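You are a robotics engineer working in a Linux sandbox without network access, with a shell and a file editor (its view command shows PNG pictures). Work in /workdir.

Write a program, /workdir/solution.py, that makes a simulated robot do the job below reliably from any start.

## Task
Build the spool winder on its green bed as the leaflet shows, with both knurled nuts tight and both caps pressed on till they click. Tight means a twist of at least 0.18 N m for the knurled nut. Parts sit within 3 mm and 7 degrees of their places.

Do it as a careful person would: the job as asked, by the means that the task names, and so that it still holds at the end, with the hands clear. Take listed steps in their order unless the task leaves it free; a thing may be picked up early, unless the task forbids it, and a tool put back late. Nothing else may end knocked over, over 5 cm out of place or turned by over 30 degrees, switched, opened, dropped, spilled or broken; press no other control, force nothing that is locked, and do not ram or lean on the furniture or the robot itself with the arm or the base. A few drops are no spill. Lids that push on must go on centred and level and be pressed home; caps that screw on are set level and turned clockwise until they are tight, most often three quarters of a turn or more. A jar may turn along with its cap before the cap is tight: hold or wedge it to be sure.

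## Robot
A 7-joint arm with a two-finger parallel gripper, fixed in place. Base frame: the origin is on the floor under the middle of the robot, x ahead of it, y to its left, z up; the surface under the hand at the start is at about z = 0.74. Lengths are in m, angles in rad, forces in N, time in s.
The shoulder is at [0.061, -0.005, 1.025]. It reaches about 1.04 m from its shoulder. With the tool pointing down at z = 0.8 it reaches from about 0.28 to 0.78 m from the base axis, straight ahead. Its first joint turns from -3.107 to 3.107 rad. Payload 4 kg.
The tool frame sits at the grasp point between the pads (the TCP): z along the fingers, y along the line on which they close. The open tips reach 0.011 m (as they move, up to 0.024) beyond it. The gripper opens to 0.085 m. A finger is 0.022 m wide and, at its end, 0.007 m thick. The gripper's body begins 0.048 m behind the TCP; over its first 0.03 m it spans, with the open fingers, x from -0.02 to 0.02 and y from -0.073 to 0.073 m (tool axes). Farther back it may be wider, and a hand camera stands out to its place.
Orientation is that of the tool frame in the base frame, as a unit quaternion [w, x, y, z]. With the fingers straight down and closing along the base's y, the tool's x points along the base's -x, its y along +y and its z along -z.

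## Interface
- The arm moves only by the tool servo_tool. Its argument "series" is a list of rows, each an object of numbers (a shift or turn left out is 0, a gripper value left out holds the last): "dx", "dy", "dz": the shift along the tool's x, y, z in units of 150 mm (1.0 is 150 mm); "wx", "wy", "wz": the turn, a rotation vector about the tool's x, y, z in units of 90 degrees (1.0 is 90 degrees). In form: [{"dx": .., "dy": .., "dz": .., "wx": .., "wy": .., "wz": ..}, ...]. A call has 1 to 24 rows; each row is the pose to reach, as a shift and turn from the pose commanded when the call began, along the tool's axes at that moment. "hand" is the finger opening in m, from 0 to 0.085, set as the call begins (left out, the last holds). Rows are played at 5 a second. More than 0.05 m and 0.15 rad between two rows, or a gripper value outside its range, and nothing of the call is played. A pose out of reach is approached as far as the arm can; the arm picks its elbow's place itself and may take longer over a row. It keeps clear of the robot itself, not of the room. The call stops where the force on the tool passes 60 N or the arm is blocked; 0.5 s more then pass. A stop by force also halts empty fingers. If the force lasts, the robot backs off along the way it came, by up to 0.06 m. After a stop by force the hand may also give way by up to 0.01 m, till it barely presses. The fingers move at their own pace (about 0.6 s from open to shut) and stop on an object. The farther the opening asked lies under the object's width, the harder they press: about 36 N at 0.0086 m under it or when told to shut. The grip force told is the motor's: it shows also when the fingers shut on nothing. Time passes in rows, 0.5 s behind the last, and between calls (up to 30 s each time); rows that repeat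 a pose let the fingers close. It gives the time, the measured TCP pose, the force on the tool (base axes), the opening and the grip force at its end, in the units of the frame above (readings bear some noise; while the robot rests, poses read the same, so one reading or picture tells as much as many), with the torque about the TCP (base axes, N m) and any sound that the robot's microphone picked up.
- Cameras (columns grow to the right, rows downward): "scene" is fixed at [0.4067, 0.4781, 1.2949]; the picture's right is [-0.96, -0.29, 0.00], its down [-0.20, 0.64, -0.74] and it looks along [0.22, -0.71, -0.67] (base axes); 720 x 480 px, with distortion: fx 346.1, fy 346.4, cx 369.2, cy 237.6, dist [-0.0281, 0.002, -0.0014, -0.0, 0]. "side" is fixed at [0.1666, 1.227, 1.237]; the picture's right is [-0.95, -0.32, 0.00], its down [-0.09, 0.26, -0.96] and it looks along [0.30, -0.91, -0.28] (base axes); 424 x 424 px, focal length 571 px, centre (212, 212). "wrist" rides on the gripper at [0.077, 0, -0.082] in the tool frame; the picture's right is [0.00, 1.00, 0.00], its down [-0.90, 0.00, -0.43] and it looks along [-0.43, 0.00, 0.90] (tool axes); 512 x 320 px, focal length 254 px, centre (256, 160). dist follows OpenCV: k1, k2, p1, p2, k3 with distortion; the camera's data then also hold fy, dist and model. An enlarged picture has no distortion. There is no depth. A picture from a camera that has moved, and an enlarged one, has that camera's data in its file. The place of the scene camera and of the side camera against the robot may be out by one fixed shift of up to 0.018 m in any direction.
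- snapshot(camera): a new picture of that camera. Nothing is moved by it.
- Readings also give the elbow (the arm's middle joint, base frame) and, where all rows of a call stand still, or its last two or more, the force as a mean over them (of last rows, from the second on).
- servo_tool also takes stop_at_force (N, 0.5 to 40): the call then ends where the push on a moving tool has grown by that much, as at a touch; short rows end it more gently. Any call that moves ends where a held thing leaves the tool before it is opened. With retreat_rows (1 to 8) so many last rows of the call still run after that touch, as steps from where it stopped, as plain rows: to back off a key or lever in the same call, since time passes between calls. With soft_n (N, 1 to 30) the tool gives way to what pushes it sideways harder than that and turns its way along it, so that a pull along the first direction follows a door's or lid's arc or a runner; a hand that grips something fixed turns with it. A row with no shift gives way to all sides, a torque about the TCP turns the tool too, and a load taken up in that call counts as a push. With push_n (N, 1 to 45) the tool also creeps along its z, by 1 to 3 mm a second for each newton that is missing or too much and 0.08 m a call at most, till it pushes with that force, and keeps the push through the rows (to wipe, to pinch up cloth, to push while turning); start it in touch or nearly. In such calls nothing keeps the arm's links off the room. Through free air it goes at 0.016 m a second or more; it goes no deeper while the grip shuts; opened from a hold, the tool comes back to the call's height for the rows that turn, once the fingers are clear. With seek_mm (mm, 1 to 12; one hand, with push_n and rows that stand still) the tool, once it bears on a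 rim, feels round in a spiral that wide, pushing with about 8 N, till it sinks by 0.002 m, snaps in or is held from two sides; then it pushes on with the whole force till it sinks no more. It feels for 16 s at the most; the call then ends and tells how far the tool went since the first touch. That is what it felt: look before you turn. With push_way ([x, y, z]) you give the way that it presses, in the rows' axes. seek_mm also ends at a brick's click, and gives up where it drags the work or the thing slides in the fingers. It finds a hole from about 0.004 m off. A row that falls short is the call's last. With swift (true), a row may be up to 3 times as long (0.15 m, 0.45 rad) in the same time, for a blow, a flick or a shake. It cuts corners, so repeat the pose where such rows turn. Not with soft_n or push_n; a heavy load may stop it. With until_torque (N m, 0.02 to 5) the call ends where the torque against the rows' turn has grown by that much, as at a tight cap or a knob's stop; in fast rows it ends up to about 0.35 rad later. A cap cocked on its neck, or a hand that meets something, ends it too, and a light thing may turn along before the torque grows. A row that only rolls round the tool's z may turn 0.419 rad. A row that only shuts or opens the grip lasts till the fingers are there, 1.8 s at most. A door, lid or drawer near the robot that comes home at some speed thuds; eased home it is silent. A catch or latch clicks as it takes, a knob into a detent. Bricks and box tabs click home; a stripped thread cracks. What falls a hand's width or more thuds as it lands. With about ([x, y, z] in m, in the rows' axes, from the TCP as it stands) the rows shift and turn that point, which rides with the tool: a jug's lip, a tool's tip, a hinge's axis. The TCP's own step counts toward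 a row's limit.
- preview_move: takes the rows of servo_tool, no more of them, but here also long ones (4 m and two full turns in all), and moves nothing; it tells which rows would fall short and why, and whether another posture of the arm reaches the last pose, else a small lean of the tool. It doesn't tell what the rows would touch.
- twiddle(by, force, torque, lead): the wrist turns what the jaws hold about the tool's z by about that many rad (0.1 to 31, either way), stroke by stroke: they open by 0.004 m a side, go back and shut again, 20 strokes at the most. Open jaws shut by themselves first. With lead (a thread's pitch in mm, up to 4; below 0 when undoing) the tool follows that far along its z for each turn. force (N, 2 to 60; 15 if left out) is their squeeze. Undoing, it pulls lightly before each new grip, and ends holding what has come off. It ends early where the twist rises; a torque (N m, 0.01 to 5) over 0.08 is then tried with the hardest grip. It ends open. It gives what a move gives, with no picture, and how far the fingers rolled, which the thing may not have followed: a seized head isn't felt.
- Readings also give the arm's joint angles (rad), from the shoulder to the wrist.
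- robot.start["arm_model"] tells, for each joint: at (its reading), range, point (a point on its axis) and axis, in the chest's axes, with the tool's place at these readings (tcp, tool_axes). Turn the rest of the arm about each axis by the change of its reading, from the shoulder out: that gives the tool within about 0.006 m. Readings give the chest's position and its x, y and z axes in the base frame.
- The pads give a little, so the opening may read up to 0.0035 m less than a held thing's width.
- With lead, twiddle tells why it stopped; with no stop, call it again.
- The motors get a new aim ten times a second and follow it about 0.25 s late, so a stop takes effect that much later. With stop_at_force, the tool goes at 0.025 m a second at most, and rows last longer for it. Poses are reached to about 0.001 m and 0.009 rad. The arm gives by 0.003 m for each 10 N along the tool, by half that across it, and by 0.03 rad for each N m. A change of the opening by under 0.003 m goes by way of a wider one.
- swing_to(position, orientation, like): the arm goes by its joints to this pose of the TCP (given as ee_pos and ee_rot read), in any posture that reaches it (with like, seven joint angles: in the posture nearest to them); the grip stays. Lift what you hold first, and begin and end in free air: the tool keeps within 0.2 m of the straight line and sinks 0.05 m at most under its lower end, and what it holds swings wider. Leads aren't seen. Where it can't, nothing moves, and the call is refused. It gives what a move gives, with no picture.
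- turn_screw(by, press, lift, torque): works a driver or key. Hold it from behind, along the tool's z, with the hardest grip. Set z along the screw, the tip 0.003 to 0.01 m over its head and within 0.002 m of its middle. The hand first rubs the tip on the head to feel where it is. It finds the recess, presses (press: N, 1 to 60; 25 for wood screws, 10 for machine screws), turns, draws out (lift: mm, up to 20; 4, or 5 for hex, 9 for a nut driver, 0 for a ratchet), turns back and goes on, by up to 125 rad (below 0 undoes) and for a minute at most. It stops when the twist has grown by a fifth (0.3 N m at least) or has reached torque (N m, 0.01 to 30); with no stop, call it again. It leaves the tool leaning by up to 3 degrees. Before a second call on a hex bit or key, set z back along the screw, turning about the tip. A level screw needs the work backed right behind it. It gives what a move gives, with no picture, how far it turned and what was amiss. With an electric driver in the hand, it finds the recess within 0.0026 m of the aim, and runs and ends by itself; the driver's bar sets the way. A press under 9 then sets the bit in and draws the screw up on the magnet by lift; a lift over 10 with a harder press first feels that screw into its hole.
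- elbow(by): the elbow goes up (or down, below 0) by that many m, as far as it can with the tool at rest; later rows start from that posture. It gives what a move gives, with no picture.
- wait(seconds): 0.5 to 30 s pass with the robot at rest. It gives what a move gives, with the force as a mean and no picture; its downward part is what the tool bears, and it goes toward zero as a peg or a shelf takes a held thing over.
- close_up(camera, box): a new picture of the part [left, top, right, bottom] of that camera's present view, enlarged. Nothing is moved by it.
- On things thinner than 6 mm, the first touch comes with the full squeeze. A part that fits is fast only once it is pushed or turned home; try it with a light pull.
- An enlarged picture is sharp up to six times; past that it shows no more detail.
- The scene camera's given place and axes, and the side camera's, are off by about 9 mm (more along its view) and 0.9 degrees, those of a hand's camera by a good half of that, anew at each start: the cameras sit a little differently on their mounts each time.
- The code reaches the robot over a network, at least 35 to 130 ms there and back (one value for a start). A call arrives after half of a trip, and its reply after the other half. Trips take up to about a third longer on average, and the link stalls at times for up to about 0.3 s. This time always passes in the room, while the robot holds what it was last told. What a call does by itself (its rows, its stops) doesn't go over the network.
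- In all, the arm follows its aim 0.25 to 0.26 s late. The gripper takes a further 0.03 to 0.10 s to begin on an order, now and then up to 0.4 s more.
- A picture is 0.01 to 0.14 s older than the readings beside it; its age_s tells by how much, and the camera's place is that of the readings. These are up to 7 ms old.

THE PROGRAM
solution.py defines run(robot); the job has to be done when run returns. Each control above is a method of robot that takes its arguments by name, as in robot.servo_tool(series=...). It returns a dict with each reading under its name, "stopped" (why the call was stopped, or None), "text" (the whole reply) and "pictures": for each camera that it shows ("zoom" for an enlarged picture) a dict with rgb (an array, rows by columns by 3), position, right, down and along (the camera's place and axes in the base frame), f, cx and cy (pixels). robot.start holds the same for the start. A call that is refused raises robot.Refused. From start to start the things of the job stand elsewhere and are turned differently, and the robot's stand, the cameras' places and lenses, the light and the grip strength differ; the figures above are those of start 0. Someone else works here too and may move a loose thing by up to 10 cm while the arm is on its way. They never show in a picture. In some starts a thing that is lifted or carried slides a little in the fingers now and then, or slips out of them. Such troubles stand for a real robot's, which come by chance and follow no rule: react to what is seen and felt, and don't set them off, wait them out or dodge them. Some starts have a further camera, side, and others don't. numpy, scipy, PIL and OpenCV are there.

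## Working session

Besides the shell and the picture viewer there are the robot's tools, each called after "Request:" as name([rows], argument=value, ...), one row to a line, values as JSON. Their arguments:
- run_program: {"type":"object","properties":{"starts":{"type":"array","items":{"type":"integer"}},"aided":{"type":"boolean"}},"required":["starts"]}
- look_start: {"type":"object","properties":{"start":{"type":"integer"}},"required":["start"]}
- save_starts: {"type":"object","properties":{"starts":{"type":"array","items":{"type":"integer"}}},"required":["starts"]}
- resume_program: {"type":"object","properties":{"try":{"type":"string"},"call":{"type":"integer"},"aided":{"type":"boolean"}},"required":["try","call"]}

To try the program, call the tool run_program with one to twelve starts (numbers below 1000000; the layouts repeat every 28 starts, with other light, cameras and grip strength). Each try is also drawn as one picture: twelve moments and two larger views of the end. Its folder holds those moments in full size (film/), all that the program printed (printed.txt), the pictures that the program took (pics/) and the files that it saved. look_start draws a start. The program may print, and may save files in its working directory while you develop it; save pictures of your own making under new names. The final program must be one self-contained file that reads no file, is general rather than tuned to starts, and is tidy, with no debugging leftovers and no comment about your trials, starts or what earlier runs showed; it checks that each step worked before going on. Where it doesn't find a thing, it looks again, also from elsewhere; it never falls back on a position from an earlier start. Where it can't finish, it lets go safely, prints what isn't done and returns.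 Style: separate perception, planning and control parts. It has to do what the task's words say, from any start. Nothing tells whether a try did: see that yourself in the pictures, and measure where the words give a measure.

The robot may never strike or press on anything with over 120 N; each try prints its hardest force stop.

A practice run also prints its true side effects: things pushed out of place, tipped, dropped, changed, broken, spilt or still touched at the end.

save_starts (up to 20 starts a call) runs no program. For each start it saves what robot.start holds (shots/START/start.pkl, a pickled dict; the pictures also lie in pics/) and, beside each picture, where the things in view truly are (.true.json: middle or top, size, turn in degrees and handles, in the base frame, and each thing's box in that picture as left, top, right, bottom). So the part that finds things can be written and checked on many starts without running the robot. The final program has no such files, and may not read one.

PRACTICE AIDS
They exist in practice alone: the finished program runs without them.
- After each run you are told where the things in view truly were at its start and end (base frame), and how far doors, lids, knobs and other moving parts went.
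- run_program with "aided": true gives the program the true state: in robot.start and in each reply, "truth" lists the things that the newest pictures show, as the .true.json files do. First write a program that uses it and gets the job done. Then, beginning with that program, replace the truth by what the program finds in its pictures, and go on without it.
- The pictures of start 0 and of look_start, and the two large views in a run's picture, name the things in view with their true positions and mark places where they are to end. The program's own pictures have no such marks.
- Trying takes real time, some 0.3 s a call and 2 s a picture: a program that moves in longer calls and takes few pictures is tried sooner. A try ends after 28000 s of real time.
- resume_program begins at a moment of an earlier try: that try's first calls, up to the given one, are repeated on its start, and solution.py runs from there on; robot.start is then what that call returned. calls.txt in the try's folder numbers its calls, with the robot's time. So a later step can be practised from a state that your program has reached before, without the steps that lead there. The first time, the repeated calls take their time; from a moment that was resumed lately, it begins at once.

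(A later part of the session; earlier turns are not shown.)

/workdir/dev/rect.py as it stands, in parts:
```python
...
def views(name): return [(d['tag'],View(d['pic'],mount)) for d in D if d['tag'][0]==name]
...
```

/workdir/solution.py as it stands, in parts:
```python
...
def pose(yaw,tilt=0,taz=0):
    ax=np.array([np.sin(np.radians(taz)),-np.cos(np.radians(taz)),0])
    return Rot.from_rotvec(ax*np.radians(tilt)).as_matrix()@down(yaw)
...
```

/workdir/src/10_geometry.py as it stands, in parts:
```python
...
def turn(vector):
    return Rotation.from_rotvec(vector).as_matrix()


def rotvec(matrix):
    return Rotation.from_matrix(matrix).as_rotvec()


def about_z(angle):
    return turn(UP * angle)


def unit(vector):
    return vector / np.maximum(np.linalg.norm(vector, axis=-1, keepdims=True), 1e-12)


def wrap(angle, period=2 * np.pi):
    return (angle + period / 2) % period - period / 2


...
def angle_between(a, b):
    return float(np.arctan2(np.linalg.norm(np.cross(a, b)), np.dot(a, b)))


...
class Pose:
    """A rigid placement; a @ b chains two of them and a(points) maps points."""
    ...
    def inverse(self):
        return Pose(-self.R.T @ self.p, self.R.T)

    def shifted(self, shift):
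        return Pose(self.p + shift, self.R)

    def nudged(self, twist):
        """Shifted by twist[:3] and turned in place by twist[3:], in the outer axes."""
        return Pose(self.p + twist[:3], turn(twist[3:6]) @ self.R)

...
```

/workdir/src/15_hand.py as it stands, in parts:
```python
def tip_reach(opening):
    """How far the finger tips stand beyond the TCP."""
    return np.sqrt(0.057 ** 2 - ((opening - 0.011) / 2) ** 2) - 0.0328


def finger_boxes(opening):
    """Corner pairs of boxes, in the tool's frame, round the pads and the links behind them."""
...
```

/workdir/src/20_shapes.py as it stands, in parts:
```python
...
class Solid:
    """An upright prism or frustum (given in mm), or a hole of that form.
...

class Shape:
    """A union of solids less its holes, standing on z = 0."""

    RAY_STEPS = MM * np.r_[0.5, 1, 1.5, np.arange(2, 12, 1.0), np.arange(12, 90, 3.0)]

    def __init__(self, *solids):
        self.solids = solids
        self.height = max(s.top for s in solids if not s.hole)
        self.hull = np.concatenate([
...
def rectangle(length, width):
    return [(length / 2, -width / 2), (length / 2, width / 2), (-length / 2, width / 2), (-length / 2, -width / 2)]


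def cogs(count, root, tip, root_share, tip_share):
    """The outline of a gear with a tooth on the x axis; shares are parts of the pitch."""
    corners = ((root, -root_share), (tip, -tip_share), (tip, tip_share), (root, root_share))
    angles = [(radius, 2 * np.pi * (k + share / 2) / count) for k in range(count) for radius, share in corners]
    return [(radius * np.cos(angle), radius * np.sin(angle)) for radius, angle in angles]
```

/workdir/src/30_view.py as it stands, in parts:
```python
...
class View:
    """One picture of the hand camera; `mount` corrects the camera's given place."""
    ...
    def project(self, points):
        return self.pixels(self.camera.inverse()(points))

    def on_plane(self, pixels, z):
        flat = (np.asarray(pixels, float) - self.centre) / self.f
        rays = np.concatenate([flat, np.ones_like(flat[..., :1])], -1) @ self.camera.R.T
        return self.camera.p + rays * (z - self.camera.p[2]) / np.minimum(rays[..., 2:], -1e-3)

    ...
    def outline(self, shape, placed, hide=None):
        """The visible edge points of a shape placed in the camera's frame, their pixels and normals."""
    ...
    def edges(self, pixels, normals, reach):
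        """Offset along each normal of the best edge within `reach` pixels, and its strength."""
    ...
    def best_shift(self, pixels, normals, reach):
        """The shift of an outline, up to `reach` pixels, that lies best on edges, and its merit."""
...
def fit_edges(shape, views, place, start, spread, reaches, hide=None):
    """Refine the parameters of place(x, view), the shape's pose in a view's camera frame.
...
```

View /workdir/pics/g1.png

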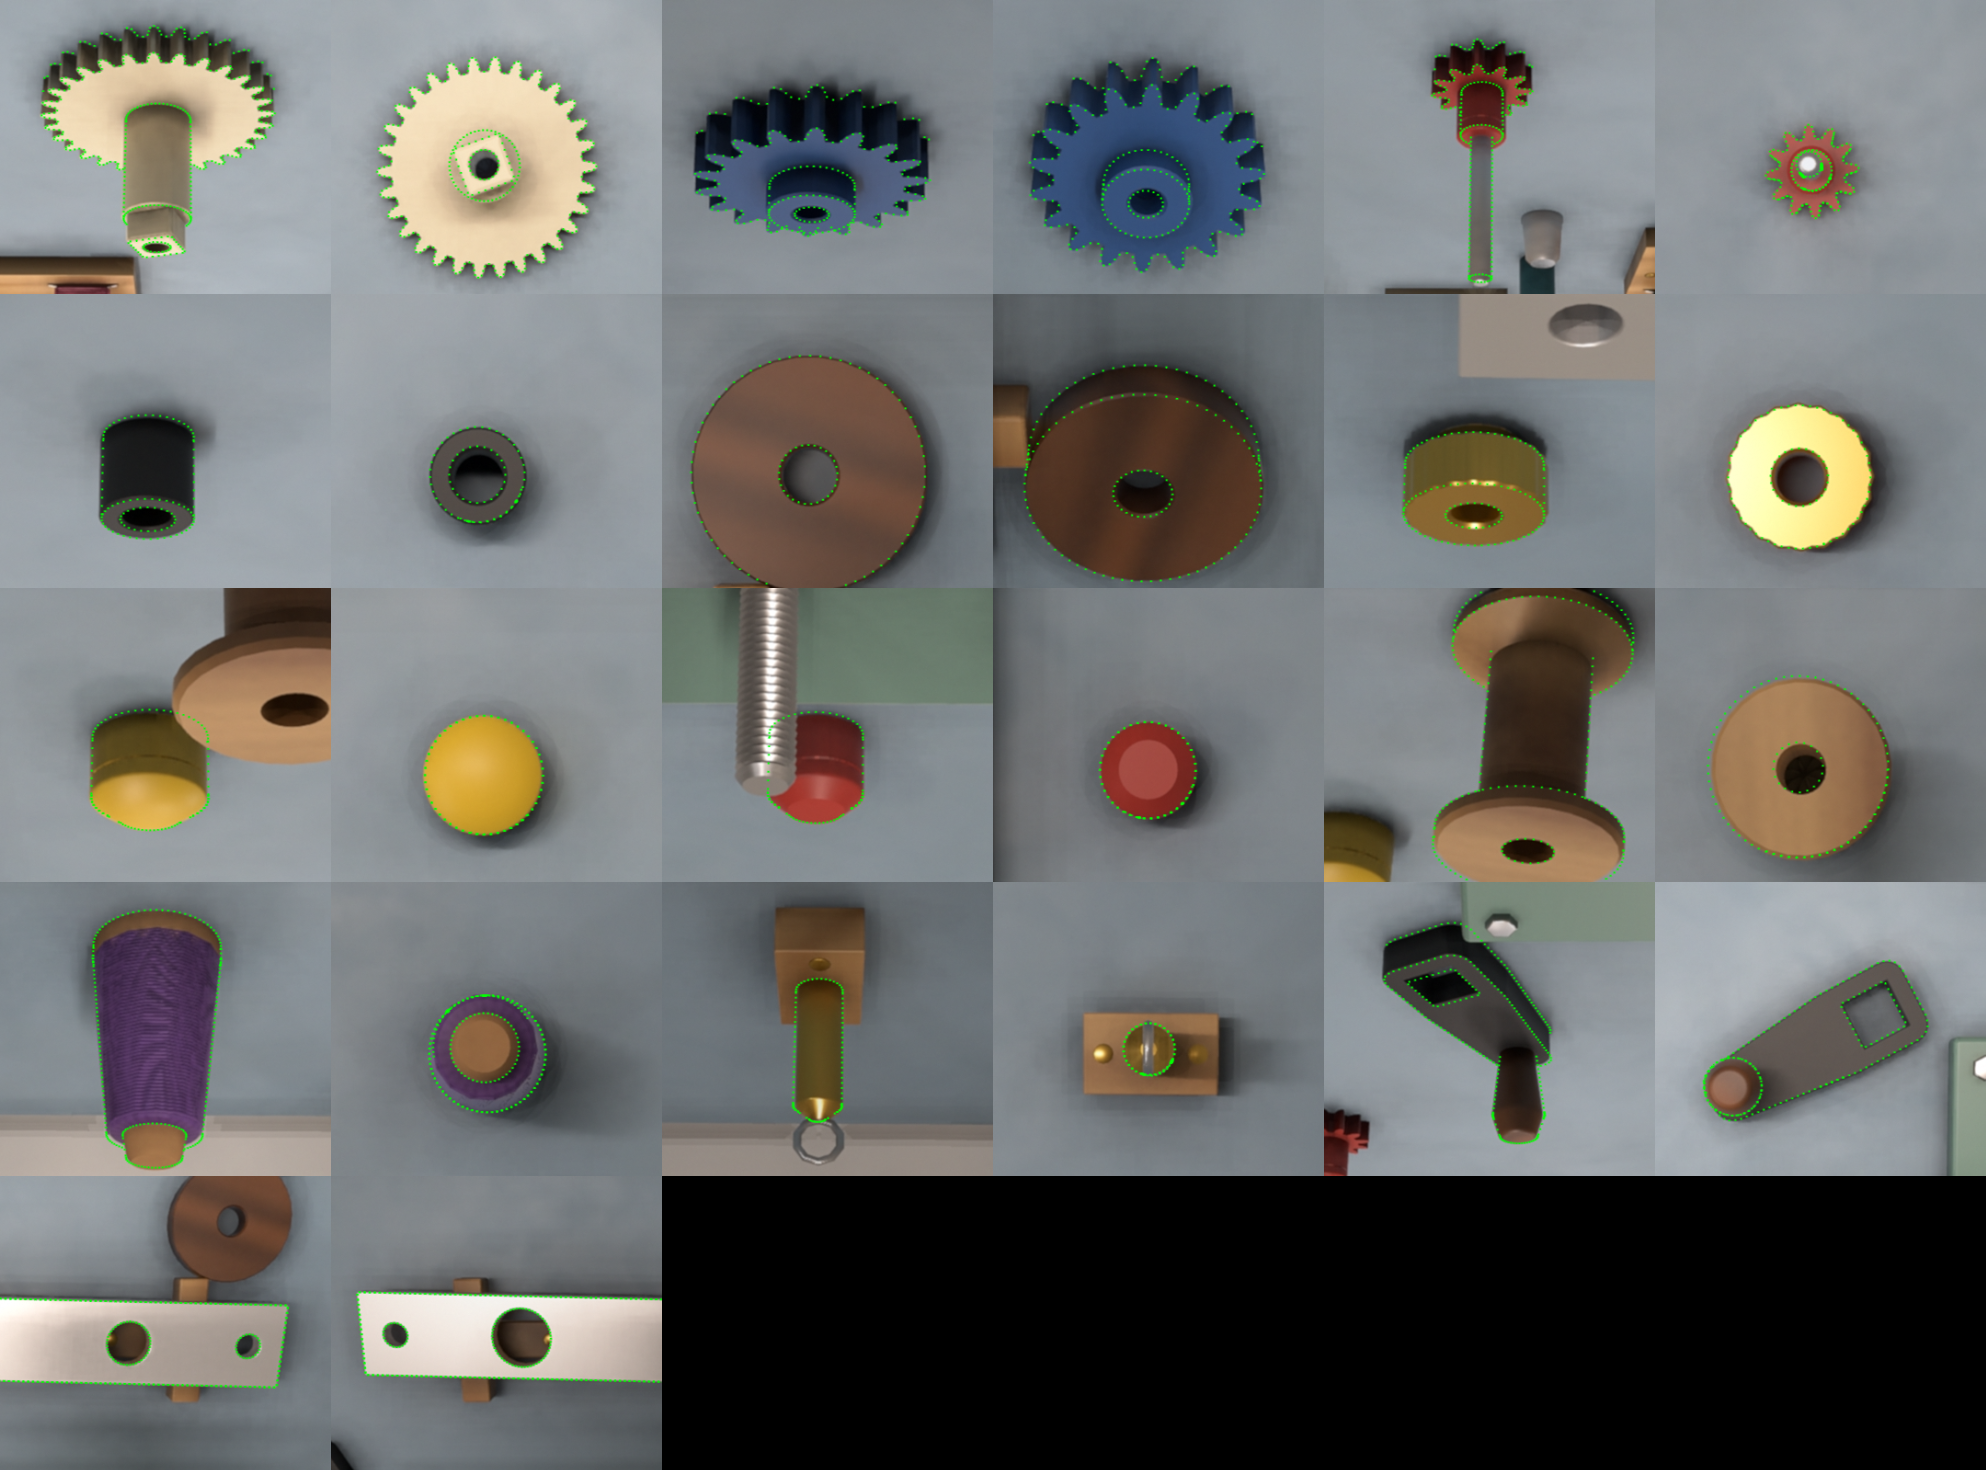

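```bash
cd /workdir
cat > src/25_kit.py <<'EOF'
# ---------------------------------------------------------------------------
# The kit. Lengths in mm; the bed's frame stands on the table under the large
# gear's pin, with x along the row of pins.
# ---------------------------------------------------------------------------

BED_TOP = 12
PINS = {  # x, y, height over the bed, radius, radius of the flat top
    "left stud": (-51, 0, 32, 4.0, 3.0), "axle": (0, 0, 62, 3.7, 2.8), "idler pin": (58, 0, 14.8, 2.7, 1.85),
    "spindle pin": (94.4, 0, 19.8, 2.7, 1.85), "right stud": (143, 0, 32, 4.0, 3.0),
    "cone pin": (136.9, 60.9, 44.7, 4.7, 3.2),
}
SOCKET = (67, 66.8)
BOLTS = ((-60, -31), (171.1, -31), (171.1, 81.9), (-60, 79.9))
PLATE = Solid(rectangle(249, 129), 0, BED_TOP, at=(55.5, 25))
SOCKET_SOLIDS = (Solid(8.7, BED_TOP, BED_TOP + 13.7, at=SOCKET),
                 Solid(4.8, BED_TOP, BED_TOP + 13.7, at=SOCKET, hole=True))
BOLT_SOLIDS = tuple(Solid(3.45, BED_TOP, BED_TOP + 2, at=at) for at in BOLTS)
BED = Shape(PLATE, *SOCKET_SOLIDS, *BOLT_SOLIDS,
            *(Solid(r, BED_TOP, BED_TOP + h, at=(x, y)) for x, y, h, r, _ in PINS.values()))
BED_MARKS = Shape(*SOCKET_SOLIDS, *(Solid(3.45, BED_TOP + 1.8, BED_TOP + 2, at=at) for at in BOLTS),
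                  *(Solid(r, BED_TOP + h - 0.1, BED_TOP + h, at=(x, y)) for x, y, h, _, r in PINS.values()))


@dataclass(eq=False)
class Kind:
    """A sort of part: how it looks and how it is held."""

    name: str
    shape: Shape
    width: float                 # between the pads
    floor: float                 # height of the finger tips over the part's foot
    symmetry: int = 0            # times that it looks the same in a turn; 0 if it is round
    teeth: int = 0
    closing: tuple = ()          # directions (degrees, its own frame) in which the pads may close
    rest: float = 0.0            # height of its foot over the table where it is laid out
    most_tilt: float = 25.0      # degrees that the tool may lean when it is fitted


def bore(radius, height, x=0.0):
    return Solid(radius, 0, height, at=(x, 0), hole=True)


def crank_plate():
    side = [(38.7, 4.4), (37.2, 7.7), (33.7, 9.3), (-7.2, 13.65), (-29.4, 13.65), (-32.9, 12.15), (-34.4, 8.65)]
    return Solid(side + [(x, -y) for x, y in side[::-1]], 0, 10.2, at=(20, 0))


BOTH = ("top", "foot")
LARGE_GEAR = Kind("large gear", Shape(
    Solid(cogs(30, 33.2, 38.15, 0.64, 0.24), 0, 9), Solid(10.6, 9, 44.3, creases=BOTH),
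    Solid(rectangle(14.2, 14.2), 44.3, 54), bore(4.25, 54)), width=21.2, floor=20, symmetry=2, teeth=30)
MEDIUM_GEAR = Kind("medium gear", Shape(
    Solid(cogs(18, 18.7, 23.65, 0.68, 0.2), 0, 9), Solid(8.55, 9, 15.1, creases=BOTH), bore(3.4, 15.1)),
    width=47, floor=2, symmetry=18, teeth=18, closing=tuple(range(10, 180, 20)))
SPINDLE_GEAR = Kind("spindle gear", Shape(
    Solid(cogs(12, 11.6, 16.4, 0.7, 0.21), 0, 9), Solid(6.7, 9, 24.5, creases=BOTH), Solid(3.4, 24.5, 73.2)),
    width=13.4, floor=12, symmetry=12, teeth=12)
SPACER = Kind("spacer", Shape(Solid(8.2, 0, 16), bore(4.9, 16)), width=16.4, floor=3)
CONE_DISC = Kind("cone disc", Shape(Solid(23.7, 0, 9.8), bore(5.95, 9.8)), width=47.4, floor=2)
BRIDGE = Kind("gear bridge", Shape(
    Solid(rectangle(221.6, 33.6), 0, 8.2), bore(4.9, 8.2, -97), bore(11.9, 8.2, -46), bore(8.8, 8.2, 48.4),
    bore(4.9, 8.2, 97)), width=33.6, floor=-3, symmetry=1, closing=(90,), rest=12)
NUT = Kind("knurled nut", Shape(Solid(8.5, 0, 4, creases=()), Solid(12.45, 4, 13.9), bore(5, 13.9)),
           width=25, floor=3, most_tilt=0)
GUIDE = Kind("thread guide", Shape(
    Solid(4, 0, 12, creases=()), Solid(6.6, 12, 47.4, creases=("foot",)), Solid(6.6, 47.4, 51.1, 0.35, creases=()),
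    Solid(rectangle(2.4, 15), 55, 61)), width=13.2, floor=24, symmetry=2, closing=(-20, -10, 0, 10, 20), rest=2)
CRANK = Kind("crank handle", Shape(
    crank_plate(), Solid(rectangle(15.7, 15.7), 0, 10.2, hole=True),
    Solid(6, 10.2, 32, 1.41, at=(48.1, 0), creases=()), Solid(8.48, 32, 39.5, 0.72, at=(48.1, 0), creases=())),
    width=27.3, floor=2, symmetry=1, closing=(90,))
SPOOL = Kind("bare spool", Shape(
    Solid(14.9, 0, 3), Solid(8.4, 3, 37, creases=()), Solid(14.9, 37, 40.1, creases=()), bore(4.1, 40.1)),
    width=29.8, floor=22)
CONE = Kind("silk cone", Shape(
    Solid(20.8, 0, 5, creases=()), Solid(20.7, 5, 65.5, 0.7, creases=()),
    Solid(9.6, 65.5, 73, 0.875, creases=("foot",))), width=33, floor=48)
CRANK_CAP = Kind("crank cap", Shape(Solid(10.4, 0, 11.9, creases=()), Solid(10.4, 11.9, 15.2, 0.57, creases=())),
                 width=20.8, floor=2.5, most_tilt=0)
SPOOL_CAP = Kind("spool cap", Shape(Solid(8.4, 0, 11.8, creases=()), Solid(8.4, 11.8, 14.9, 0.59, creases=())),
                 width=16.8, floor=2.5, most_tilt=0)


@dataclass(eq=False)
class Seat:
    """Where a part belongs: its foot in the bed's frame, and the height at which it begins to slide on."""

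    kind: Kind
    x: float
    y: float
    z: float
    entry: float
    fastening: str = "slide"


LEAFLET = (
    Seat(LARGE_GEAR, 0, 0, 0, 62), Seat(MEDIUM_GEAR, 58, 0, 0, 15), Seat(SPINDLE_GEAR, 94.4, 0, 0, 20),
    Seat(SPACER, -51, 0, 0, 32), Seat(SPACER, 143, 0, 0, 32), Seat(CONE_DISC, 136.9, 60.9, 0, 45),
    Seat(BRIDGE, 46, 0, 16, 74),
    Seat(NUT, -51, 0, 24, 32, "screw"), Seat(NUT, 143, 0, 24, 32, "screw"), Seat(GUIDE, *SOCKET, 2, 14),
    Seat(CRANK, 0, 0, 44.3, 62), Seat(SPOOL, 94.4, 0, 24.5, 74), Seat(CONE, 136.9, 60.9, 10, 45),
    Seat(CRANK_CAP, 0, 0, 54.5, 62, "press"), Seat(SPOOL_CAP, 94.4, 0, 65, 74, "press"),
)
KINDS = tuple(dict.fromkeys(seat.kind for seat in LEAFLET))


EOF
cat > src/00_head.py <<'EOF'
"""Builds the spool winder on its bed, step by step as the leaflet shows."""

from dataclasses import dataclass
from functools import lru_cache

import cv2
import numpy as np
from scipy import ndimage
from scipy.spatial.transform import Rotation

EOF
cat > src/40_planning.py <<'EOF'
# ---------------------------------------------------------------------------
# Planning: reach, clearance, routes and grasps
# ---------------------------------------------------------------------------

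TOOL_DOWN = np.diag([-1.0, 1.0, -1.0])


def tool_axes(heading, tilt=0.0):
    """Fingers down, turned about the vertical, then tilted about their closing line toward the camera."""
    return about_z(heading) @ TOOL_DOWN @ turn([0, tilt, 0])


def heading_of(pose):
    return float(np.arctan2(-pose.R[0, 1], pose.R[1, 1]))


def box_surface(low, high, spacing):
    axes = [np.linspace(a, b, max(2, int(np.ceil((b - a) / spacing)) + 1)) for a, b in zip(low, high)]
    grid = np.stack(np.meshgrid(*axes, indexing="ij"), -1).reshape(-1, 3)
    return grid[((grid == np.array(low)) | (grid == np.array(high))).any(1)]


@lru_cache(maxsize=None)
def hand_balls(opening_mm):
    """Balls (x, y, z, radius in the tool's frame) that cover the hand and wrist."""
    opening = opening_mm * MM
    span = 0.061 + 0.12 * opening
    fingers = finger_boxes(opening)
    groups = [(box_surface(*box, 0.0056), 0.0) for box in fingers[:4]]
    groups += [(box_surface(*box, 0.011), 0.002) for box in fingers[4:]]
    groups += [(box_surface(*box, 0.015), 0.006) for box in (
        ((-0.016, -span, -0.095), (0.016, span, -0.054)), ((-0.058, -0.015, -0.116), (-0.038, 0.015, -0.080)),
        ((0.066, -0.018, -0.113), (0.100, 0.018, -0.082)), ((0.060, -0.043, -0.158), (0.085, 0.043, -0.137)))]
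    groups += [(np.outer(np.linspace(0.125, 0.27, 7), -UP), 0.046), (np.outer([0.31], -UP), 0.062)]
    return np.concatenate([np.c_[points, np.full(len(points), radius)] for points, radius in groups])


class Reach:
    """Which tool poses the arm takes with its elbow up and its wrist clear of the stops."""

    ROLL_LIMIT = 2.7

    def __init__(self, start):
        model = start["arm_model"]
        chest = Pose(start["chest position"], np.array(start["chest axes"]).T)
        points = chest(model["point"])
        self.shoulder, elbow, wrist = points[1], points[3], points[5]
        self.upper, self.fore = np.linalg.norm(elbow - self.shoulder), np.linalg.norm(wrist - elbow)
        self.hand = np.linalg.norm(chest(model["tcp"]) - wrist)
        self.fold_limit, self.bend_limit = model["range"][3][1], model["range"][5][1]

    def wrist(self, pose):
        return pose.p - self.hand * pose.R[:, 2]

    def bearing(self, point):
        return float(np.arctan2(*(point - self.shoulder)[1::-1]))

    def roll(self, pose):
        """About the last joint's angle; it is 0 with the camera on the far side."""
        return wrap(heading_of(pose) - self.bearing(self.wrist(pose)) - np.pi)

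    def allows(self, pose, spare=0.008):
        line = self.wrist(pose) - self.shoulder
        length = np.linalg.norm(line)
        if length > self.upper + self.fore - spare or abs(self.roll(pose)) > self.ROLL_LIMIT + 0.2 - 25 * spare:
            return False
        fold = np.arccos(np.clip((length ** 2 - self.upper ** 2 - self.fore ** 2) / (2 * self.upper * self.fore), -1, 1))
        rise = np.arctan2(self.fore * np.sin(fold), self.upper + self.fore * np.cos(fold))
        forearm = turn(unit(np.cross(line, UP)) * (rise - fold)) @ unit(line)
        return fold < self.fold_limit - 10 * spare and angle_between(forearm, pose.R[:, 2]) < self.bend_limit - 10 * spare

    def between(self, a, b, shares):
        """Poses from a to b; the tool turns the way that keeps the last joint off its stops."""
        first, last = heading_of(a), heading_of(b)
        sweep = (self.roll(b) - self.roll(a) + self.bearing(self.wrist(b)) - self.bearing(self.wrist(a)))
        sweep = last - first + 2 * np.pi * np.round((sweep - last + first) / (2 * np.pi))
        lean_a, lean_b = about_z(-first) @ a.R, about_z(-last) @ b.R
        change = rotvec(lean_b @ lean_a.T)
        return [Pose(a.p + s * (b.p - a.p), about_z(first + s * sweep) @ turn(s * change) @ lean_a) for s in shares]

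    def steps(self, a, b, stride, twist):
        """The number of steps from a to b, of at most that stride and twist."""
        poses = self.between(a, b, np.linspace(0, 1, 5))
        angle = sum(np.linalg.norm(rotvec(q.R @ p.R.T)) for p, q in zip(poses, poses[1:]))
        return max(1, int(np.ceil(max(np.linalg.norm(b.p - a.p) / stride, angle / twist))))


def blocks_of(shape, pose):
    """Upright rounded boxes (x, y, yaw, half length, half width, rounding, top) that cover a shape."""
    if pose.lean > 0.2:
        hull = pose(shape.hull)
        (x, y), (length, width), degrees = cv2.minAreaRect(hull[:, :2].astype(np.float32))
        return [(x, y, np.radians(degrees), length / 2, width / 2, 0, hull[:, 2].max())]
    blocks = []
    for solid in shape.solids:
        if not solid.hole:
            x, y, top = pose([*solid.at, solid.top])
            half = np.abs(solid.rim).max(0)
            if solid.round or len(solid.rim) > 30 and abs(half[0] - half[1]) < 2 * MM:
                blocks.append((x, y, 0, 0, 0, solid.radius * max(1, (1 + solid.taper) / 2), top))
            else:
                blocks.append((x, y, pose.yaw, *half, 0, top))
    return blocks


class Space:
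    """The room as the planner knows it: blocks for the kit, a distance field for the rest."""

    def __init__(self, reach, table, blocks=(), surroundings=None):
        self.reach, self.table, self.surroundings = reach, table, surroundings
        self.blocks = np.array(blocks, float).reshape(-1, 7)

    def clearance(self, balls, pose):
        """The least gap between those balls, carried by the tool, and anything but the table."""
        points, radii = pose(balls[:, :3]), balls[:, 3]
        gap = 0.05
        if self.surroundings is not None:
            gap = min(gap, (self.surroundings.distance(points) - radii).min())
        reachable = np.linalg.norm(self.blocks[:, :2] - pose.p[:2], axis=1) - self.blocks[:, 3:6].sum(1) < 0.18
        blocks = self.blocks[reachable & (self.blocks[:, 6] > (points[:, 2] - radii).min() - gap)]
        if len(blocks):
            low = points[:, 2] - radii < blocks[:, 6].max() + gap
            points, radii = points[low], radii[low]
            x, y, yaw, length, width, rounding, top = blocks.T[:, :, None]
            dx, dy, above = points[:, 0] - x, points[:, 1] - y, points[:, 2] - top
            along = np.abs(dx * np.cos(yaw) + dy * np.sin(yaw)) - length
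            across = np.abs(dy * np.cos(yaw) - dx * np.sin(yaw)) - width
            aside = np.hypot(np.maximum(along, 0), np.maximum(across, 0)) - rounding
            aside = aside + np.minimum(np.maximum(along, across), 0)
            apart = np.where((aside > 0) & (above > 0), np.hypot(aside, above), np.maximum(aside, above))
            gap = min(gap, (apart - radii).min())
        if (points[:, 2] - radii).min(initial=np.inf) < self.table:
            gap = min(gap, 0.0)
        return float(gap)

    def line_clearance(self, balls, a, b, stride=0.012):
        count = self.reach.steps(a, b, stride, 0.15)
        poses = self.reach.between(a, b, np.linspace(0, 1, count + 1))
        if not all(self.reach.allows(pose, 0.002) for pose in poses[1:]):
            return -1.0
        return min(self.clearance(balls, pose) for pose in poses)

    def route(self, balls, start, goal, hub):
        """Waypoints from start to goal: straight if that is clear, else higher up or by way of the hub."""
        wanted = min(0.015, self.clearance(balls, start) - 0.002, self.clearance(balls, goal) - 0.002)

        def raised(pose, height):
            for share in (0, 0.3, 0.6, 1):
                way = unit(UP - share * pose.R[:, 2] * 3)
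                lifted = pose.shifted(way * max(0, height - pose.p[2]) / way[2])
                if self.reach.allows(lifted):
                    return lifted
            return pose

        def at_hub(pose, height):
            roll = np.clip(self.reach.roll(pose), -2.4, 2.4)
            return Pose([*hub[:2], height], tool_axes(self.reach.bearing(hub) + np.pi + roll))

        heights = self.table + np.array([0.12, 0.15, 0.19, 0.24])
        options = [[]] + [[raised(start, z), raised(goal, z)] for z in heights]
        options += [[raised(start, z), at_hub(start, z), at_hub(goal, z), raised(goal, z)] for z in heights[1:]]
        best, best_gap = None, -np.inf
        for via in options:
            gap, path = np.inf, [start, *via, goal]
            for a, b in zip(path, path[1:]):
                gap = min(gap, self.line_clearance(balls, a, b, 0.02))
                if gap <= best_gap:
                    break
            if gap > best_gap:
                best, best_gap = path[1:], gap
            if gap >= wanted:
                break
        return best if best_gap > min(0.0, wanted) else None


def pad_spot(opening, tilt):
    """The point of the tool that is level with the lowest finger corner, under the middle of the grip."""
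    lean, half, height = abs(tilt), 0.011, 0.007
    along_tip = min(height / max(np.tan(lean), 1e-9), 2 * half / np.cos(lean) - height * np.tan(lean))
    inward = (along_tip - height * np.tan(lean)) / 2
    corner = np.array([-half, 0, tip_reach(opening)])
    return (corner + inward * np.array([np.cos(lean), 0, np.sin(lean)])) * [1 if tilt >= 0 else -1, 1, 1]


def grasp_pose(kind, pose, heading, tilt):
    axes = tool_axes(heading, tilt)
    return Pose(pose([0, 0, kind.floor * MM]) - axes @ pad_spot(kind.width * MM, tilt), axes)


def approach_opening(kind):
    return min(kind.width + 12, 85) * MM


def plan_grasp(space, kind, pose):
    """The tool's pose for taking an upright part and the hovering pose before it, or None."""
    if kind.closing:
        headings = [pose.yaw + np.radians(angle + side) for angle in kind.closing for side in (90, 270)]
    else:
        headings = np.radians(np.arange(0, 360, 15))
    balls = hand_balls(round(approach_opening(kind) / MM))
    options = []
    for heading in headings:
        for degrees in (0, 8, -8, 16, -16, 24, -24, 32, 40, 48):
            grasp = grasp_pose(kind, pose, heading, np.radians(degrees))
            cost = abs(degrees) + 15 * (abs(degrees) > kind.most_tilt) + 3 * abs(space.reach.roll(grasp))
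            options.append((cost, grasp))
    best = (np.inf, None)
    for cost, grasp in sorted(options, key=lambda option: option[0]):
        if cost >= best[0]:
            break
        if not space.reach.allows(grasp):
            continue
        rise = (kind.shape.height - kind.floor * MM + 0.03) * unit(UP - grasp.R[:, 2])
        hover = grasp.shifted(rise * max(1, 0.07 / rise[2]))
        gap = space.clearance(balls, grasp)
        if gap > 0.002 and space.reach.allows(hover) and space.reach.allows(grasp.shifted(0.03 * UP)):
            gap = min(gap, space.line_clearance(balls, hover, grasp))
            cost += 60 * max(0, 1 - gap / 0.01) ** 2
            if gap > 0.002 and cost < best[0]:
                best = (cost, (grasp, hover))
    return best[1]


def plan_release(space, kind, held, spot, yaws, rise):
    """The best pose for a held part, standing at `spot` with one of those yaws, or None."""
    balls = hand_balls(round(kind.width + 9))
    best = (np.inf, None)
    for yaw in yaws:
        goal = Pose(spot, about_z(yaw))
        tool = goal @ held.inverse()
        cost = 3 * abs(space.reach.roll(tool))
        if cost < best[0] and space.reach.allows(tool) and space.reach.allows(tool.shifted(rise * UP)):
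            gap = space.line_clearance(balls, tool.shifted(rise * UP), tool, 0.02)
            cost += 60 * max(0, 1 - gap / 0.008) ** 2
            if gap > 0.0005 and cost < best[0]:
                best = (cost, goal)
    return best[1]


def meshing_yaw(gear, spot, neighbour, neighbour_pose):
    """A yaw at which a gear at `spot` has its teeth in its neighbour's gaps."""
    line = np.arctan2(*(spot - neighbour_pose.p)[1::-1])
    return line + np.pi + (np.pi - neighbour.teeth * (neighbour_pose.yaw - line)) / gear.teeth


EOF
cat > src/50_arm.py <<'EOF'
# ---------------------------------------------------------------------------
# Control: the arm, the hand and its camera
# ---------------------------------------------------------------------------

class Trouble(Exception):
    """A step did not work out."""


class Arm:
    """Moves the tool to poses in the base frame and keeps the newest readings."""

    def __init__(self, robot):
        self.robot = robot
        self.reach = Reach(robot.start)
        self.heard = ""
        self.note(robot.start)
        self.aim = self.tool
        self.mount = Pose()
        self.camera_on_tool = self.tool.inverse() @ View(robot.start["pictures"]["wrist"], Pose()).given
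        self.lens = robot.start["pictures"]["wrist"]

    def note(self, reply):
        w, x, y, z = reply["ee_rot"]
        self.reply = reply
        self.tool = Pose(reply["ee_pos"], Rotation.from_quat([x, y, z, w]).as_matrix())
        self.opening = float(np.clip(reply["grip_width"], 0, 0.085))
        self.force = np.array(reply["ft_force"])
        dev_reply(reply)  # DEV

    def run(self, control, **arguments):
        """Call a control that moves the tool by itself."""
        self.note(getattr(self.robot, control)(**arguments))
        self.aim = self.tool
        return self.reply

    def play(self, poses, **options):
        """Pass through those poses; False if the robot stopped on the way."""
        for first in range(0, len(poses), 24):
            chunk, back = poses[first:first + 24], self.aim.inverse()
            steps = [back @ pose for pose in chunk]
            series = [dict(zip(("dx", "dy", "dz", "wx", "wy", "wz"),
                               np.r_[step.p / 0.15, rotvec(step.R) / (np.pi / 2)].tolist())) for step in steps]
            self.note(self.robot.servo_tool(series=series, **options))
            self.aim = chunk[-1]
            if self.reply["stopped"] and "row's line" in self.reply["stopped"]:
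                line = unit(chunk[-1].p - back.inverse().p)
                nearest = min(chunk, key=lambda pose: np.linalg.norm(pose.p - self.tool.p))
                self.aim = nearest.shifted(line * np.dot(self.tool.p - nearest.p, line))
            elif (self.reply["stopped"] or "push_n" in options or "soft_n" in options
                  or "now the measured" in self.reply["text"]):
                self.aim = self.tool
            if self.reply["stopped"]:
                return False
        return True

    def move(self, *waypoints, stride=0.03, **options):
        """Go through the waypoints in straight lines, easing into and out of each."""
        poses, last = [], self.aim
        for goal in waypoints:
            count = self.reach.steps(last, goal, stride / 1.5, 0.09)
            shares = np.arange(1, count + 1) / count
            if np.linalg.norm(goal.p - last.p) + np.linalg.norm(goal.R - last.R) > 1e-6 or len(waypoints) == 1:
                poses += self.reach.between(last, goal, shares ** 2 * (3 - 2 * shares))
            last = goal
        return self.play(poses + [last], **options)

    def feel(self, shift, force, stride=0.004, **options):
        """Shift the tool slowly; False if it met that force on the way."""
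        count = max(1, int(np.ceil(np.linalg.norm(shift) / stride)))
        return self.play([self.aim.shifted(shift * k / count) for k in range(1, count + 1)],
                         stop_at_force=force, **options)

    def settle(self, goal, point=(0, 0, 0)):
        """Take out what the arm's tracking leaves between a point of the tool and its goal."""
        for _ in range(4):
            miss, twist = goal(point) - self.tool(point), rotvec(goal.R @ self.tool.R.T)
            if np.linalg.norm(miss) < 0.3 * MM and np.linalg.norm(twist) < 0.005:
                break
            axes = turn(twist) @ self.aim.R
            self.move(Pose(self.aim(point) + miss - axes @ point, axes))

    def grip(self, opening):
        self.play([self.aim] * 4, hand=float(np.clip(opening, 0, 0.085)))

    def lift_elbow(self):
        if abs(self.reply["joint angles"][2]) > 0.3:
            self.note(self.robot.elbow(by=0.1))

    def looking_pose(self, point, axes, distance):
        """The tool's pose with those axes that has the point in the clear part of the picture."""
        camera = self.camera_on_tool
        return Pose(point - axes @ camera(distance * unit(np.array([0, -0.15, 1]))), axes)

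    def look(self, points=None, margin=0.0):
        """A picture from the hand, enlarged to show those points and a margin round them."""
        size = np.array(self.lens["rgb"].shape[1::-1])
        centre, half = size / 2, size / 2
        if points is not None:
            local = (self.tool @ self.camera_on_tool @ self.mount).inverse()(points)
            depth = np.maximum(local[:, 2:], 0.02)
            pixels = local[:, :2] / depth * self.lens["f"] + [self.lens["cx"], self.lens["cy"]]
            low, high = np.clip(pixels.min(0), 0, size), np.clip(pixels.max(0), 0, size)
            needed = (high - low) / 2 + margin * self.lens["f"] / depth.mean()
            half = np.array([8, 5]) * np.clip(np.ceil((needed / [8, 5]).max()), 6, size[1] // 10)
            centre = np.clip((low + high) / 2, half, size - half)
        box = np.r_[np.round(centre) - half, np.round(centre) + half].astype(int).tolist()
        picture = self.robot.close_up(camera="wrist", box=box)["pictures"]["zoom"]
        return View(picture, self.mount, self.tool, self.opening)


EOF
```

```text
(no output)
```

```bash
cd /workdir; python3 - <<'EOF'
s=open('src/20_shapes.py').read()
s=s.replace('''class Shape:''','''class Ring(Solid):
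    """An upright ring of wire whose axis is x."""

    def __init__(self, height, radius, wire):
        super().__init__(rectangle(2 * wire, 2 * (radius + wire)), height - radius, height + radius + wire)
        angles = np.linspace(-0.9, np.pi + 0.9, 26)
        spokes = np.stack([0 * angles, np.cos(angles), np.sin(angles)], 1)
        self.wire, self.core = wire * MM, (UP * height + radius * spokes) * MM
        self.run = np.cross([1, 0, 0], spokes)

    def contains(self, points, margin):
        return np.zeros(points.shape[:-1], bool)

    def curves(self, eye):
        out = self.wire * unit(np.cross(self.run, eye - self.core))
        return [(self.core + side * out, self.run, True) for side in (-1, 1)]


class Shape:''')
open('src/20_shapes.py','w').write(s)
s=open('src/25_kit.py').read()
s=s.replace("Solid(rectangle(2.4, 15), 55, 61))","Ring(57, 7, 1.2))")
open('src/25_kit.py','w').write(s)
EOF
cat > src/32_fitting.py <<'EOF'
def standing(height):
    """A placement for fit_edges: x, y and yaw of a shape whose foot is at that height."""
    return lambda x, view: view.camera.inverse() @ Pose([x[0], x[1], height], about_z(x[2]))


def slide_to_edges(shape, view, pose, reach, hide=None):
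    """Shift a shape sideways, by up to `reach`, to where its outline best lies on edges."""
    placed = view.camera.inverse() @ pose
    points, pixels, normals = view.outline(shape, placed, hide)
    if len(points) < 12:
        return pose, 0.0
    middle = pose(points).mean(0)
    shift, merit = view.best_shift(pixels, normals, reach * view.f / np.linalg.norm(middle - view.camera.p))
    return pose.shifted(view.on_plane(view.project(middle) + shift, middle[2]) - middle), merit


def fit_standing(kind, view, guess, reach, yaw_doubt=np.pi, hide=None):
    """The pose of an upright part near `guess`, and the share of its outline that was seen."""
    period = 2 * np.pi / (kind.teeth or kind.symmetry or 1)
    stride = min(period / 6, 0.003 / kind.shape.radius)
    span = min(yaw_doubt, period / 2) if kind.symmetry else 0
    turns = np.arange(-np.floor(span / stride), np.floor(span / stride) + 0.5) * stride
    tries = [slide_to_edges(kind.shape, view, guess.nudged(np.r_[0, 0, 0, 0, 0, t]), reach, hide) for t in turns]
    place, fits = standing(guess.p[2]), []
    for pose, _ in sorted(tries, key=lambda t: -t[1])[:2]:
        fits.append(fit_edges(kind.shape, [view], place, [*pose.p[:2], pose.yaw], [0.003, 0.003, 0.1],
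                              (8, 5, 3, 2.5), hide))
    x, share = max(fits, key=lambda fit: fit[1])
    if kind.teeth > kind.symmetry and yaw_doubt > period / 2:
        x[2] = max(x[2] + period * np.arange(kind.teeth // kind.symmetry),
                   key=lambda yaw: drive_merit(view, place([x[0], x[1], yaw], view)))
    return Pose([x[0], x[1], guess.p[2]], about_z(x[2])), share


def drive_merit(view, placed):
    """How well the large gear's square drive lies on edges."""
    points, pixels, normals = view.outline(LARGE_GEAR.shape, placed)
    square = (points[:, 2] > 0.05) & (np.linalg.norm(points[:, :2], axis=1) > 0.006)
    if not square.any():
        return 0.0
    offset, strength = view.edges(pixels[square], normals[square], 3)
    return float(np.mean(strength / (strength + 4) * np.exp(-(offset / 2.5) ** 2)))


def fit_held(kind, view, held, spread=1.0):
    """The pose of a part in the fingers (tool frame), which may have slid or swung from `held`."""
    pivot = np.array([0, 0, tip_reach(view.opening) - 0.006])
    to_camera = view.camera.inverse() @ view.tool

    def pose(x):
        swing = Pose(pivot + x[:3], turn([x[3], x[4], 0])) @ Pose(-pivot)
        return swing @ held @ Pose(R=about_z(x[5]))

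    spreads = np.array([0.003, 0.0005, 0.003, 0.01, 0.1, 0.05]) * spread
    x, share = fit_edges(kind.shape, [view], lambda x, _: to_camera @ pose(x), np.zeros(6), spreads,
                         (12, 8, 5, 3, 2.5))
    return pose(x), share


def calibrate(views, bed):
    """The camera's true seat on the hand, and the bed's pose, from pictures of the bed."""
    def mount(x):
        return Pose(x[:3], turn(x[3:6]))

    def bed_pose(x):
        return bed.nudged(np.r_[x[6:9], 0, 0, x[9]])

    def place(x, view):
        return (view.given @ mount(x)).inverse() @ bed_pose(x)

    spread = np.array([0.004] * 3 + [0.008] * 3 + [0.01, 0.01, 0.0005, 0.03])
    sightings = []
    for view in views:
        points, pixels, normals = view.outline(BED, place(np.zeros(10), view))
        shift, _ = view.best_shift(pixels, normals, 0.06 * view.f)
        sightings.append((view, points.mean(0), view.pixels(place(np.zeros(10), view)(points.mean(0))) + shift))

    def misses(scaled):
        x = scaled * spread
        return np.r_[np.concatenate([(v.pixels(place(x, v)(point)) - seen) / 3 for v, point, seen in sightings]), scaled]

    x = least_squares(misses, np.zeros(10), loss="soft_l1").x * spread
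    x, _ = fit_edges(BED, views, place, x, spread, (12, 8, 5))
    x[8] = 0.0
    x, share = fit_edges(BED_MARKS, views, place, x, spread, (5, 4, 3, 2, 2))
    return mount(x), bed_pose(x), share


EOF
sed -i 's/^from scipy.spatial.transform/from scipy.optimize import least_squares\nfrom scipy.spatial.transform/' src/00_head.py
cat > dev/devtools.py <<'EOF'
import pickle, time
LOG=[]; VERBOSE=[False]; CLOCK=[0.0]; NCALL=[0]; TRUTH={}
np.set_printoptions(precision=2,suppress=True,linewidth=200)
def dev(*a): print('[%6.1f #%d]'%(CLOCK[0],NCALL[0]),*a)
def dev_reply(r):
    CLOCK[0]=r['clock']
    known=('clock','ee_pos','ee_rot','ft_force','moment','grip_width','grip_force','joint angles','elbow:','joints allow','chest ','hardest press','stops so far')
    extra=[l for l in r['text'].split('\n') if not l.startswith(known)]
    if extra: dev('   >>',' | '.join(extra).replace('the force on the tool changed by as much as was asked; the commanded pose now lies on the row\'s line, as far along as the tool got','touch'),r['ft_force'],r['grip_width'])
def dev_view(tag,view,shape=None,pose=None,**kw):
    im=np.ascontiguousarray(view.rgb[...,::-1]).copy()
    if shape is not None:
        for p in view.outline(shape,view.camera.inverse()@pose)[1]: cv2.circle(im,(int(p[0]*16),int(p[1]*16)),10,(0,255,0),-1,cv2.LINE_AA,4)
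    cv2.putText(im,'#%d %s'%(NCALL[0],tag),(4,16),0,0.55,(0,0,255),1,cv2.LINE_AA)
    cv2.imwrite('v%04d.jpg'%NCALL[0],im,[cv2.IMWRITE_JPEG_QUALITY,85])
    pickle.dump(dict(tag=tag,n=NCALL[0],cam=(view.camera.p,view.camera.R),given=(view.given.p,view.given.R),tool=(view.tool.p,view.tool.R),opening=view.opening,pose=None if pose is None else (pose.p,pose.R),**kw),open('v%04d.pkl'%NCALL[0],'wb'))
def dev_pose(p): return '%s rot %s'%(p.p*1e3,np.degrees(rotvec(p.R)))
class Counting:
    def __init__(s,r): s.r=r; s.start=r.start
    def __getattr__(s,n):
        f=getattr(s.r,n)
        def call(**k):
            out=f(**k); NCALL[0]+=1
            for t in out.get('truth',[]) or []: TRUTH.setdefault(t['name'],[]).append(t)
            return out
        return call
EOF
cat > src/60_job.py <<'EOF'
class Job:
    def __init__(self, robot):
        self.arm = Arm(robot); self.reach = self.arm.reach
        self.table = 0.74
        self.loose = []   # [kind, pose]
        self.built = []
        self.held = None; self.kind=None
        self.surroundings=None
        T=robot.start['truth']
        for t in T:
            for k in KINDS:
                if k.name==t['name']:
                    p=Pose([*t['centre'][:2],self.table+k.rest*MM],about_z(np.radians(t['yaw'])))
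                    if k is CRANK: p=p@Pose([-0.0222,0,0])
                    self.loose.append([k,p])
        g=[p for k,p in self.loose if k is GUIDE][0]
        self.bed=Pose([g.p[0]-0.1605,g.p[1]+0.340,self.table],about_z(-np.pi/2))
        class S:
            def distance(_,P): return np.minimum(P[:,1]-(g.p[1]-0.135), np.where(abs(P[:,1]-g.p[1]-0.285)<0.23,((g.p[0]+0.09-P[:,0])*0.81+(P[:,2]-0.74)*0.586),1))
        self.surroundings=S()
        self.hub=self.bed([0.05,-0.05,0])

    def space(self):
        blocks = blocks_of(BED, self.bed)
        for kind, pose in self.loose + self.built:
            blocks += blocks_of(kind.shape, pose)
        return Space(self.reach, self.table, blocks, self.surroundings)

    def balls(self):
        balls = hand_balls(round(self.arm.opening / MM))
        if self.held is not None:
            hull = self.held(self.kind.shape.hull)
            balls = np.r_[balls, np.c_[hull, np.zeros(len(hull))]]
        return balls

    def travel(self, goal):
        t=time.time()
        path = self.space().route(self.balls(), self.arm.aim, goal, self.hub)
        if path is None:
            raise Trouble("no clear way")
        if not self.arm.move(*path):
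            raise Trouble("stopped")
        dev('travel',len(path),'%.2fs'%(time.time()-t),'j',self.arm.reply['joint angles'],'err',(self.arm.tool.p-goal.p)*1e3)
        self.arm.lift_elbow()

    def calibrate(self):
        arm=self.arm; views=[]
        for heading,tilt in ((90,0),(180,20),(270,0),(180,-10)):
            centre=self.bed([0.055,0.025,0.02])
            self.travel(arm.looking_pose(centre,tool_axes(np.radians(heading),np.radians(tilt)),0.28))
            for x in ((-0.065,0.06),(0.055,0.178)):
                views.append(arm.look(self.bed([[a,b,0.014] for a in x for b in (-0.036,0.086)]),0.004))
        arm.mount,self.bed,share=calibrate(views,self.bed)
        dev('mount',dev_pose(arm.mount),'bed',dev_pose(self.bed),share)
        self.table=self.bed.p[2]

    def pick(self,entry):
        arm=self.arm; kind,pose=entry
        plan=plan_grasp(self.space(),kind,pose)
        if plan is None: raise Trouble('no grasp')
        grasp,hover=plan
        self.travel(hover); arm.grip(approach_opening(kind))
        view=arm.look(pose(kind.shape.hull),0.008)
        found,share=fit_standing(kind,view,pose,0.006)
        dev(kind.name,'found',(found.p-pose.p)*1e3,np.degrees(found.yaw-pose.yaw),share); dev_view('find',view,kind.shape,found)
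        entry[1]=pose=found
        grasp,hover=plan_grasp(self.space(),kind,pose)
        dev('grasp heading',np.degrees(heading_of(grasp)),'tilt',np.degrees(angle_between(grasp.R[:,2],-UP)))
        self.travel(hover)
        near=grasp.shifted(unit(hover.p-grasp.p)*0.02)
        if not arm.feel(grasp.p-hover.p,8,0.005): dev('BUMP')
        arm.settle(grasp)
        arm.grip(0)
        dev('gripped',arm.opening,arm.reply['grip_force'],arm.force,(arm.tool.p-grasp.p)*1e3)
        self.loose.remove(entry); self.kind=kind
        held=arm.tool.inverse()@pose
        view=arm.look(pose(kind.shape.hull),0.004)
        p2,share=fit_standing(kind,view,pose,0.002,0.05); dev_view('gripped',view,kind.shape,p2)
        self.held=arm.tool.inverse()@p2
        dev(' table fit',dev_pose(Pose(self.held.p-held.p,self.held.R@held.R.T)),share)
        free,share=fit_held(kind,view,self.held)
        dev(' free fit',dev_pose(Pose(free.p-self.held.p,free.R@self.held.R.T)),share)
        self.bias=free.inverse()@self.held
        arm.feel(0.022*UP,25)

    def recheck(self):
        arm=self.arm; kind=self.kind
        view=arm.look((arm.tool@self.held)(kind.shape.hull),0.006)
        free,share=fit_held(kind,view,self.held); dev_view('held',view,kind.shape,arm.tool@free)
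        new=free@self.bias
        dev(' recheck',dev_pose(Pose(new.p-self.held.p,new.R@self.held.R.T)),share,arm.opening)
        self.held=new

    def fit(self,seat):
        arm=self.arm; kind=seat.kind
        spot=self.bed(np.array([seat.x,seat.y,seat.z+BED_TOP])*MM)
        if kind in (MEDIUM_GEAR,SPINDLE_GEAR):
            nk,npose=self.built[-1]
            yaws=meshing_yaw(kind,spot,nk,npose)+2*np.pi*np.arange(kind.teeth)/kind.teeth
        elif kind.symmetry: yaws=self.bed.yaw+2*np.pi*np.arange(kind.symmetry)/kind.symmetry
        else: yaws=np.radians(np.arange(0,360,10))
        rise=(seat.entry-seat.z+4)*MM
        goal=plan_release(self.space(),kind,self.held,spot,yaws,rise)
        if goal is None: raise Trouble('no release')
        self.travel(goal.shifted((rise+0.01)*UP)@self.held.inverse())
        self.recheck()
        above=goal.shifted(rise*UP)@self.held.inverse()
        arm.move(above); arm.settle(above,self.held.p)
        dev(' above err',((arm.tool@self.held).p-goal.p)*1e3,'heading',np.degrees(heading_of(above)))
        ok=arm.feel(-(rise+0.002)*UP,6,0.003)
        left=lambda:((arm.tool@self.held).p-goal.p)*1e3
        dev(' down',ok,left(),arm.force)
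        if seat.fastening=='screw':
            for _ in range(4):
                r=arm.run('twiddle',by=31,force=15,torque=0.3,lead=1.25); dev(' twiddled',left(),arm.reply['moment'],arm.opening)
                if r['stopped'] or 'twist' in r['text']: break
        elif seat.fastening=='press':
            for f in (15,25,35):
                arm.feel(-0.012*UP,f,0.001); dev(' pressed',f,left(),arm.force)
                if 'click' in arm.reply['text']: break
        elif left()[2]>1.5:
            arm.play([arm.aim]*3,push_n=8,seek_mm=3); dev(' sought',left(),arm.force)
        arm.grip((kind.width+9)*MM); self.held=None
        self.built.append([kind,goal])
        arm.feel(0.03*UP,10,0.005); arm.move(arm.aim.shifted(0.05*UP))
        view=arm.look(goal(kind.shape.hull),0.006)
        found,share=fit_standing(kind,view,goal,0.003,0.1); dev_view('seated',view,kind.shape,found)
        dev(' seated',(found.p-goal.p)*1e3,np.degrees(found.yaw-goal.yaw),share)
        self.built[-1][1]=found

def run(robot):
    job=Job(Counting(robot))
    job.arm.move(Pose([0.48,0,job.arm.tool.p[2]],job.arm.tool.R),Pose([0.5,0,1.0],tool_axes(np.pi/2)))
    job.calibrate()
    for seat in LEAFLET:
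        dev('=====',seat.kind.name)
        entry=[e for e in job.loose if e[0] is seat.kind][0]
        job.pick(entry); job.fit(seat)
EOF
cat > dev/build.sh <<'EOF'
#!/bin/bash
cd /workdir
if [ "$1" = final ]; then cat src/*.py | grep -v '# DEV$' > solution.py
else cat src/*.py > solution.py; echo >> solution.py; cat dev/devtools.py >> solution.py; fi
python3 -c "import runpy; runpy.run_path('solution.py')"
EOF
chmod +x dev/build.sh; dev/build.sh
```

```text
(no output)
```

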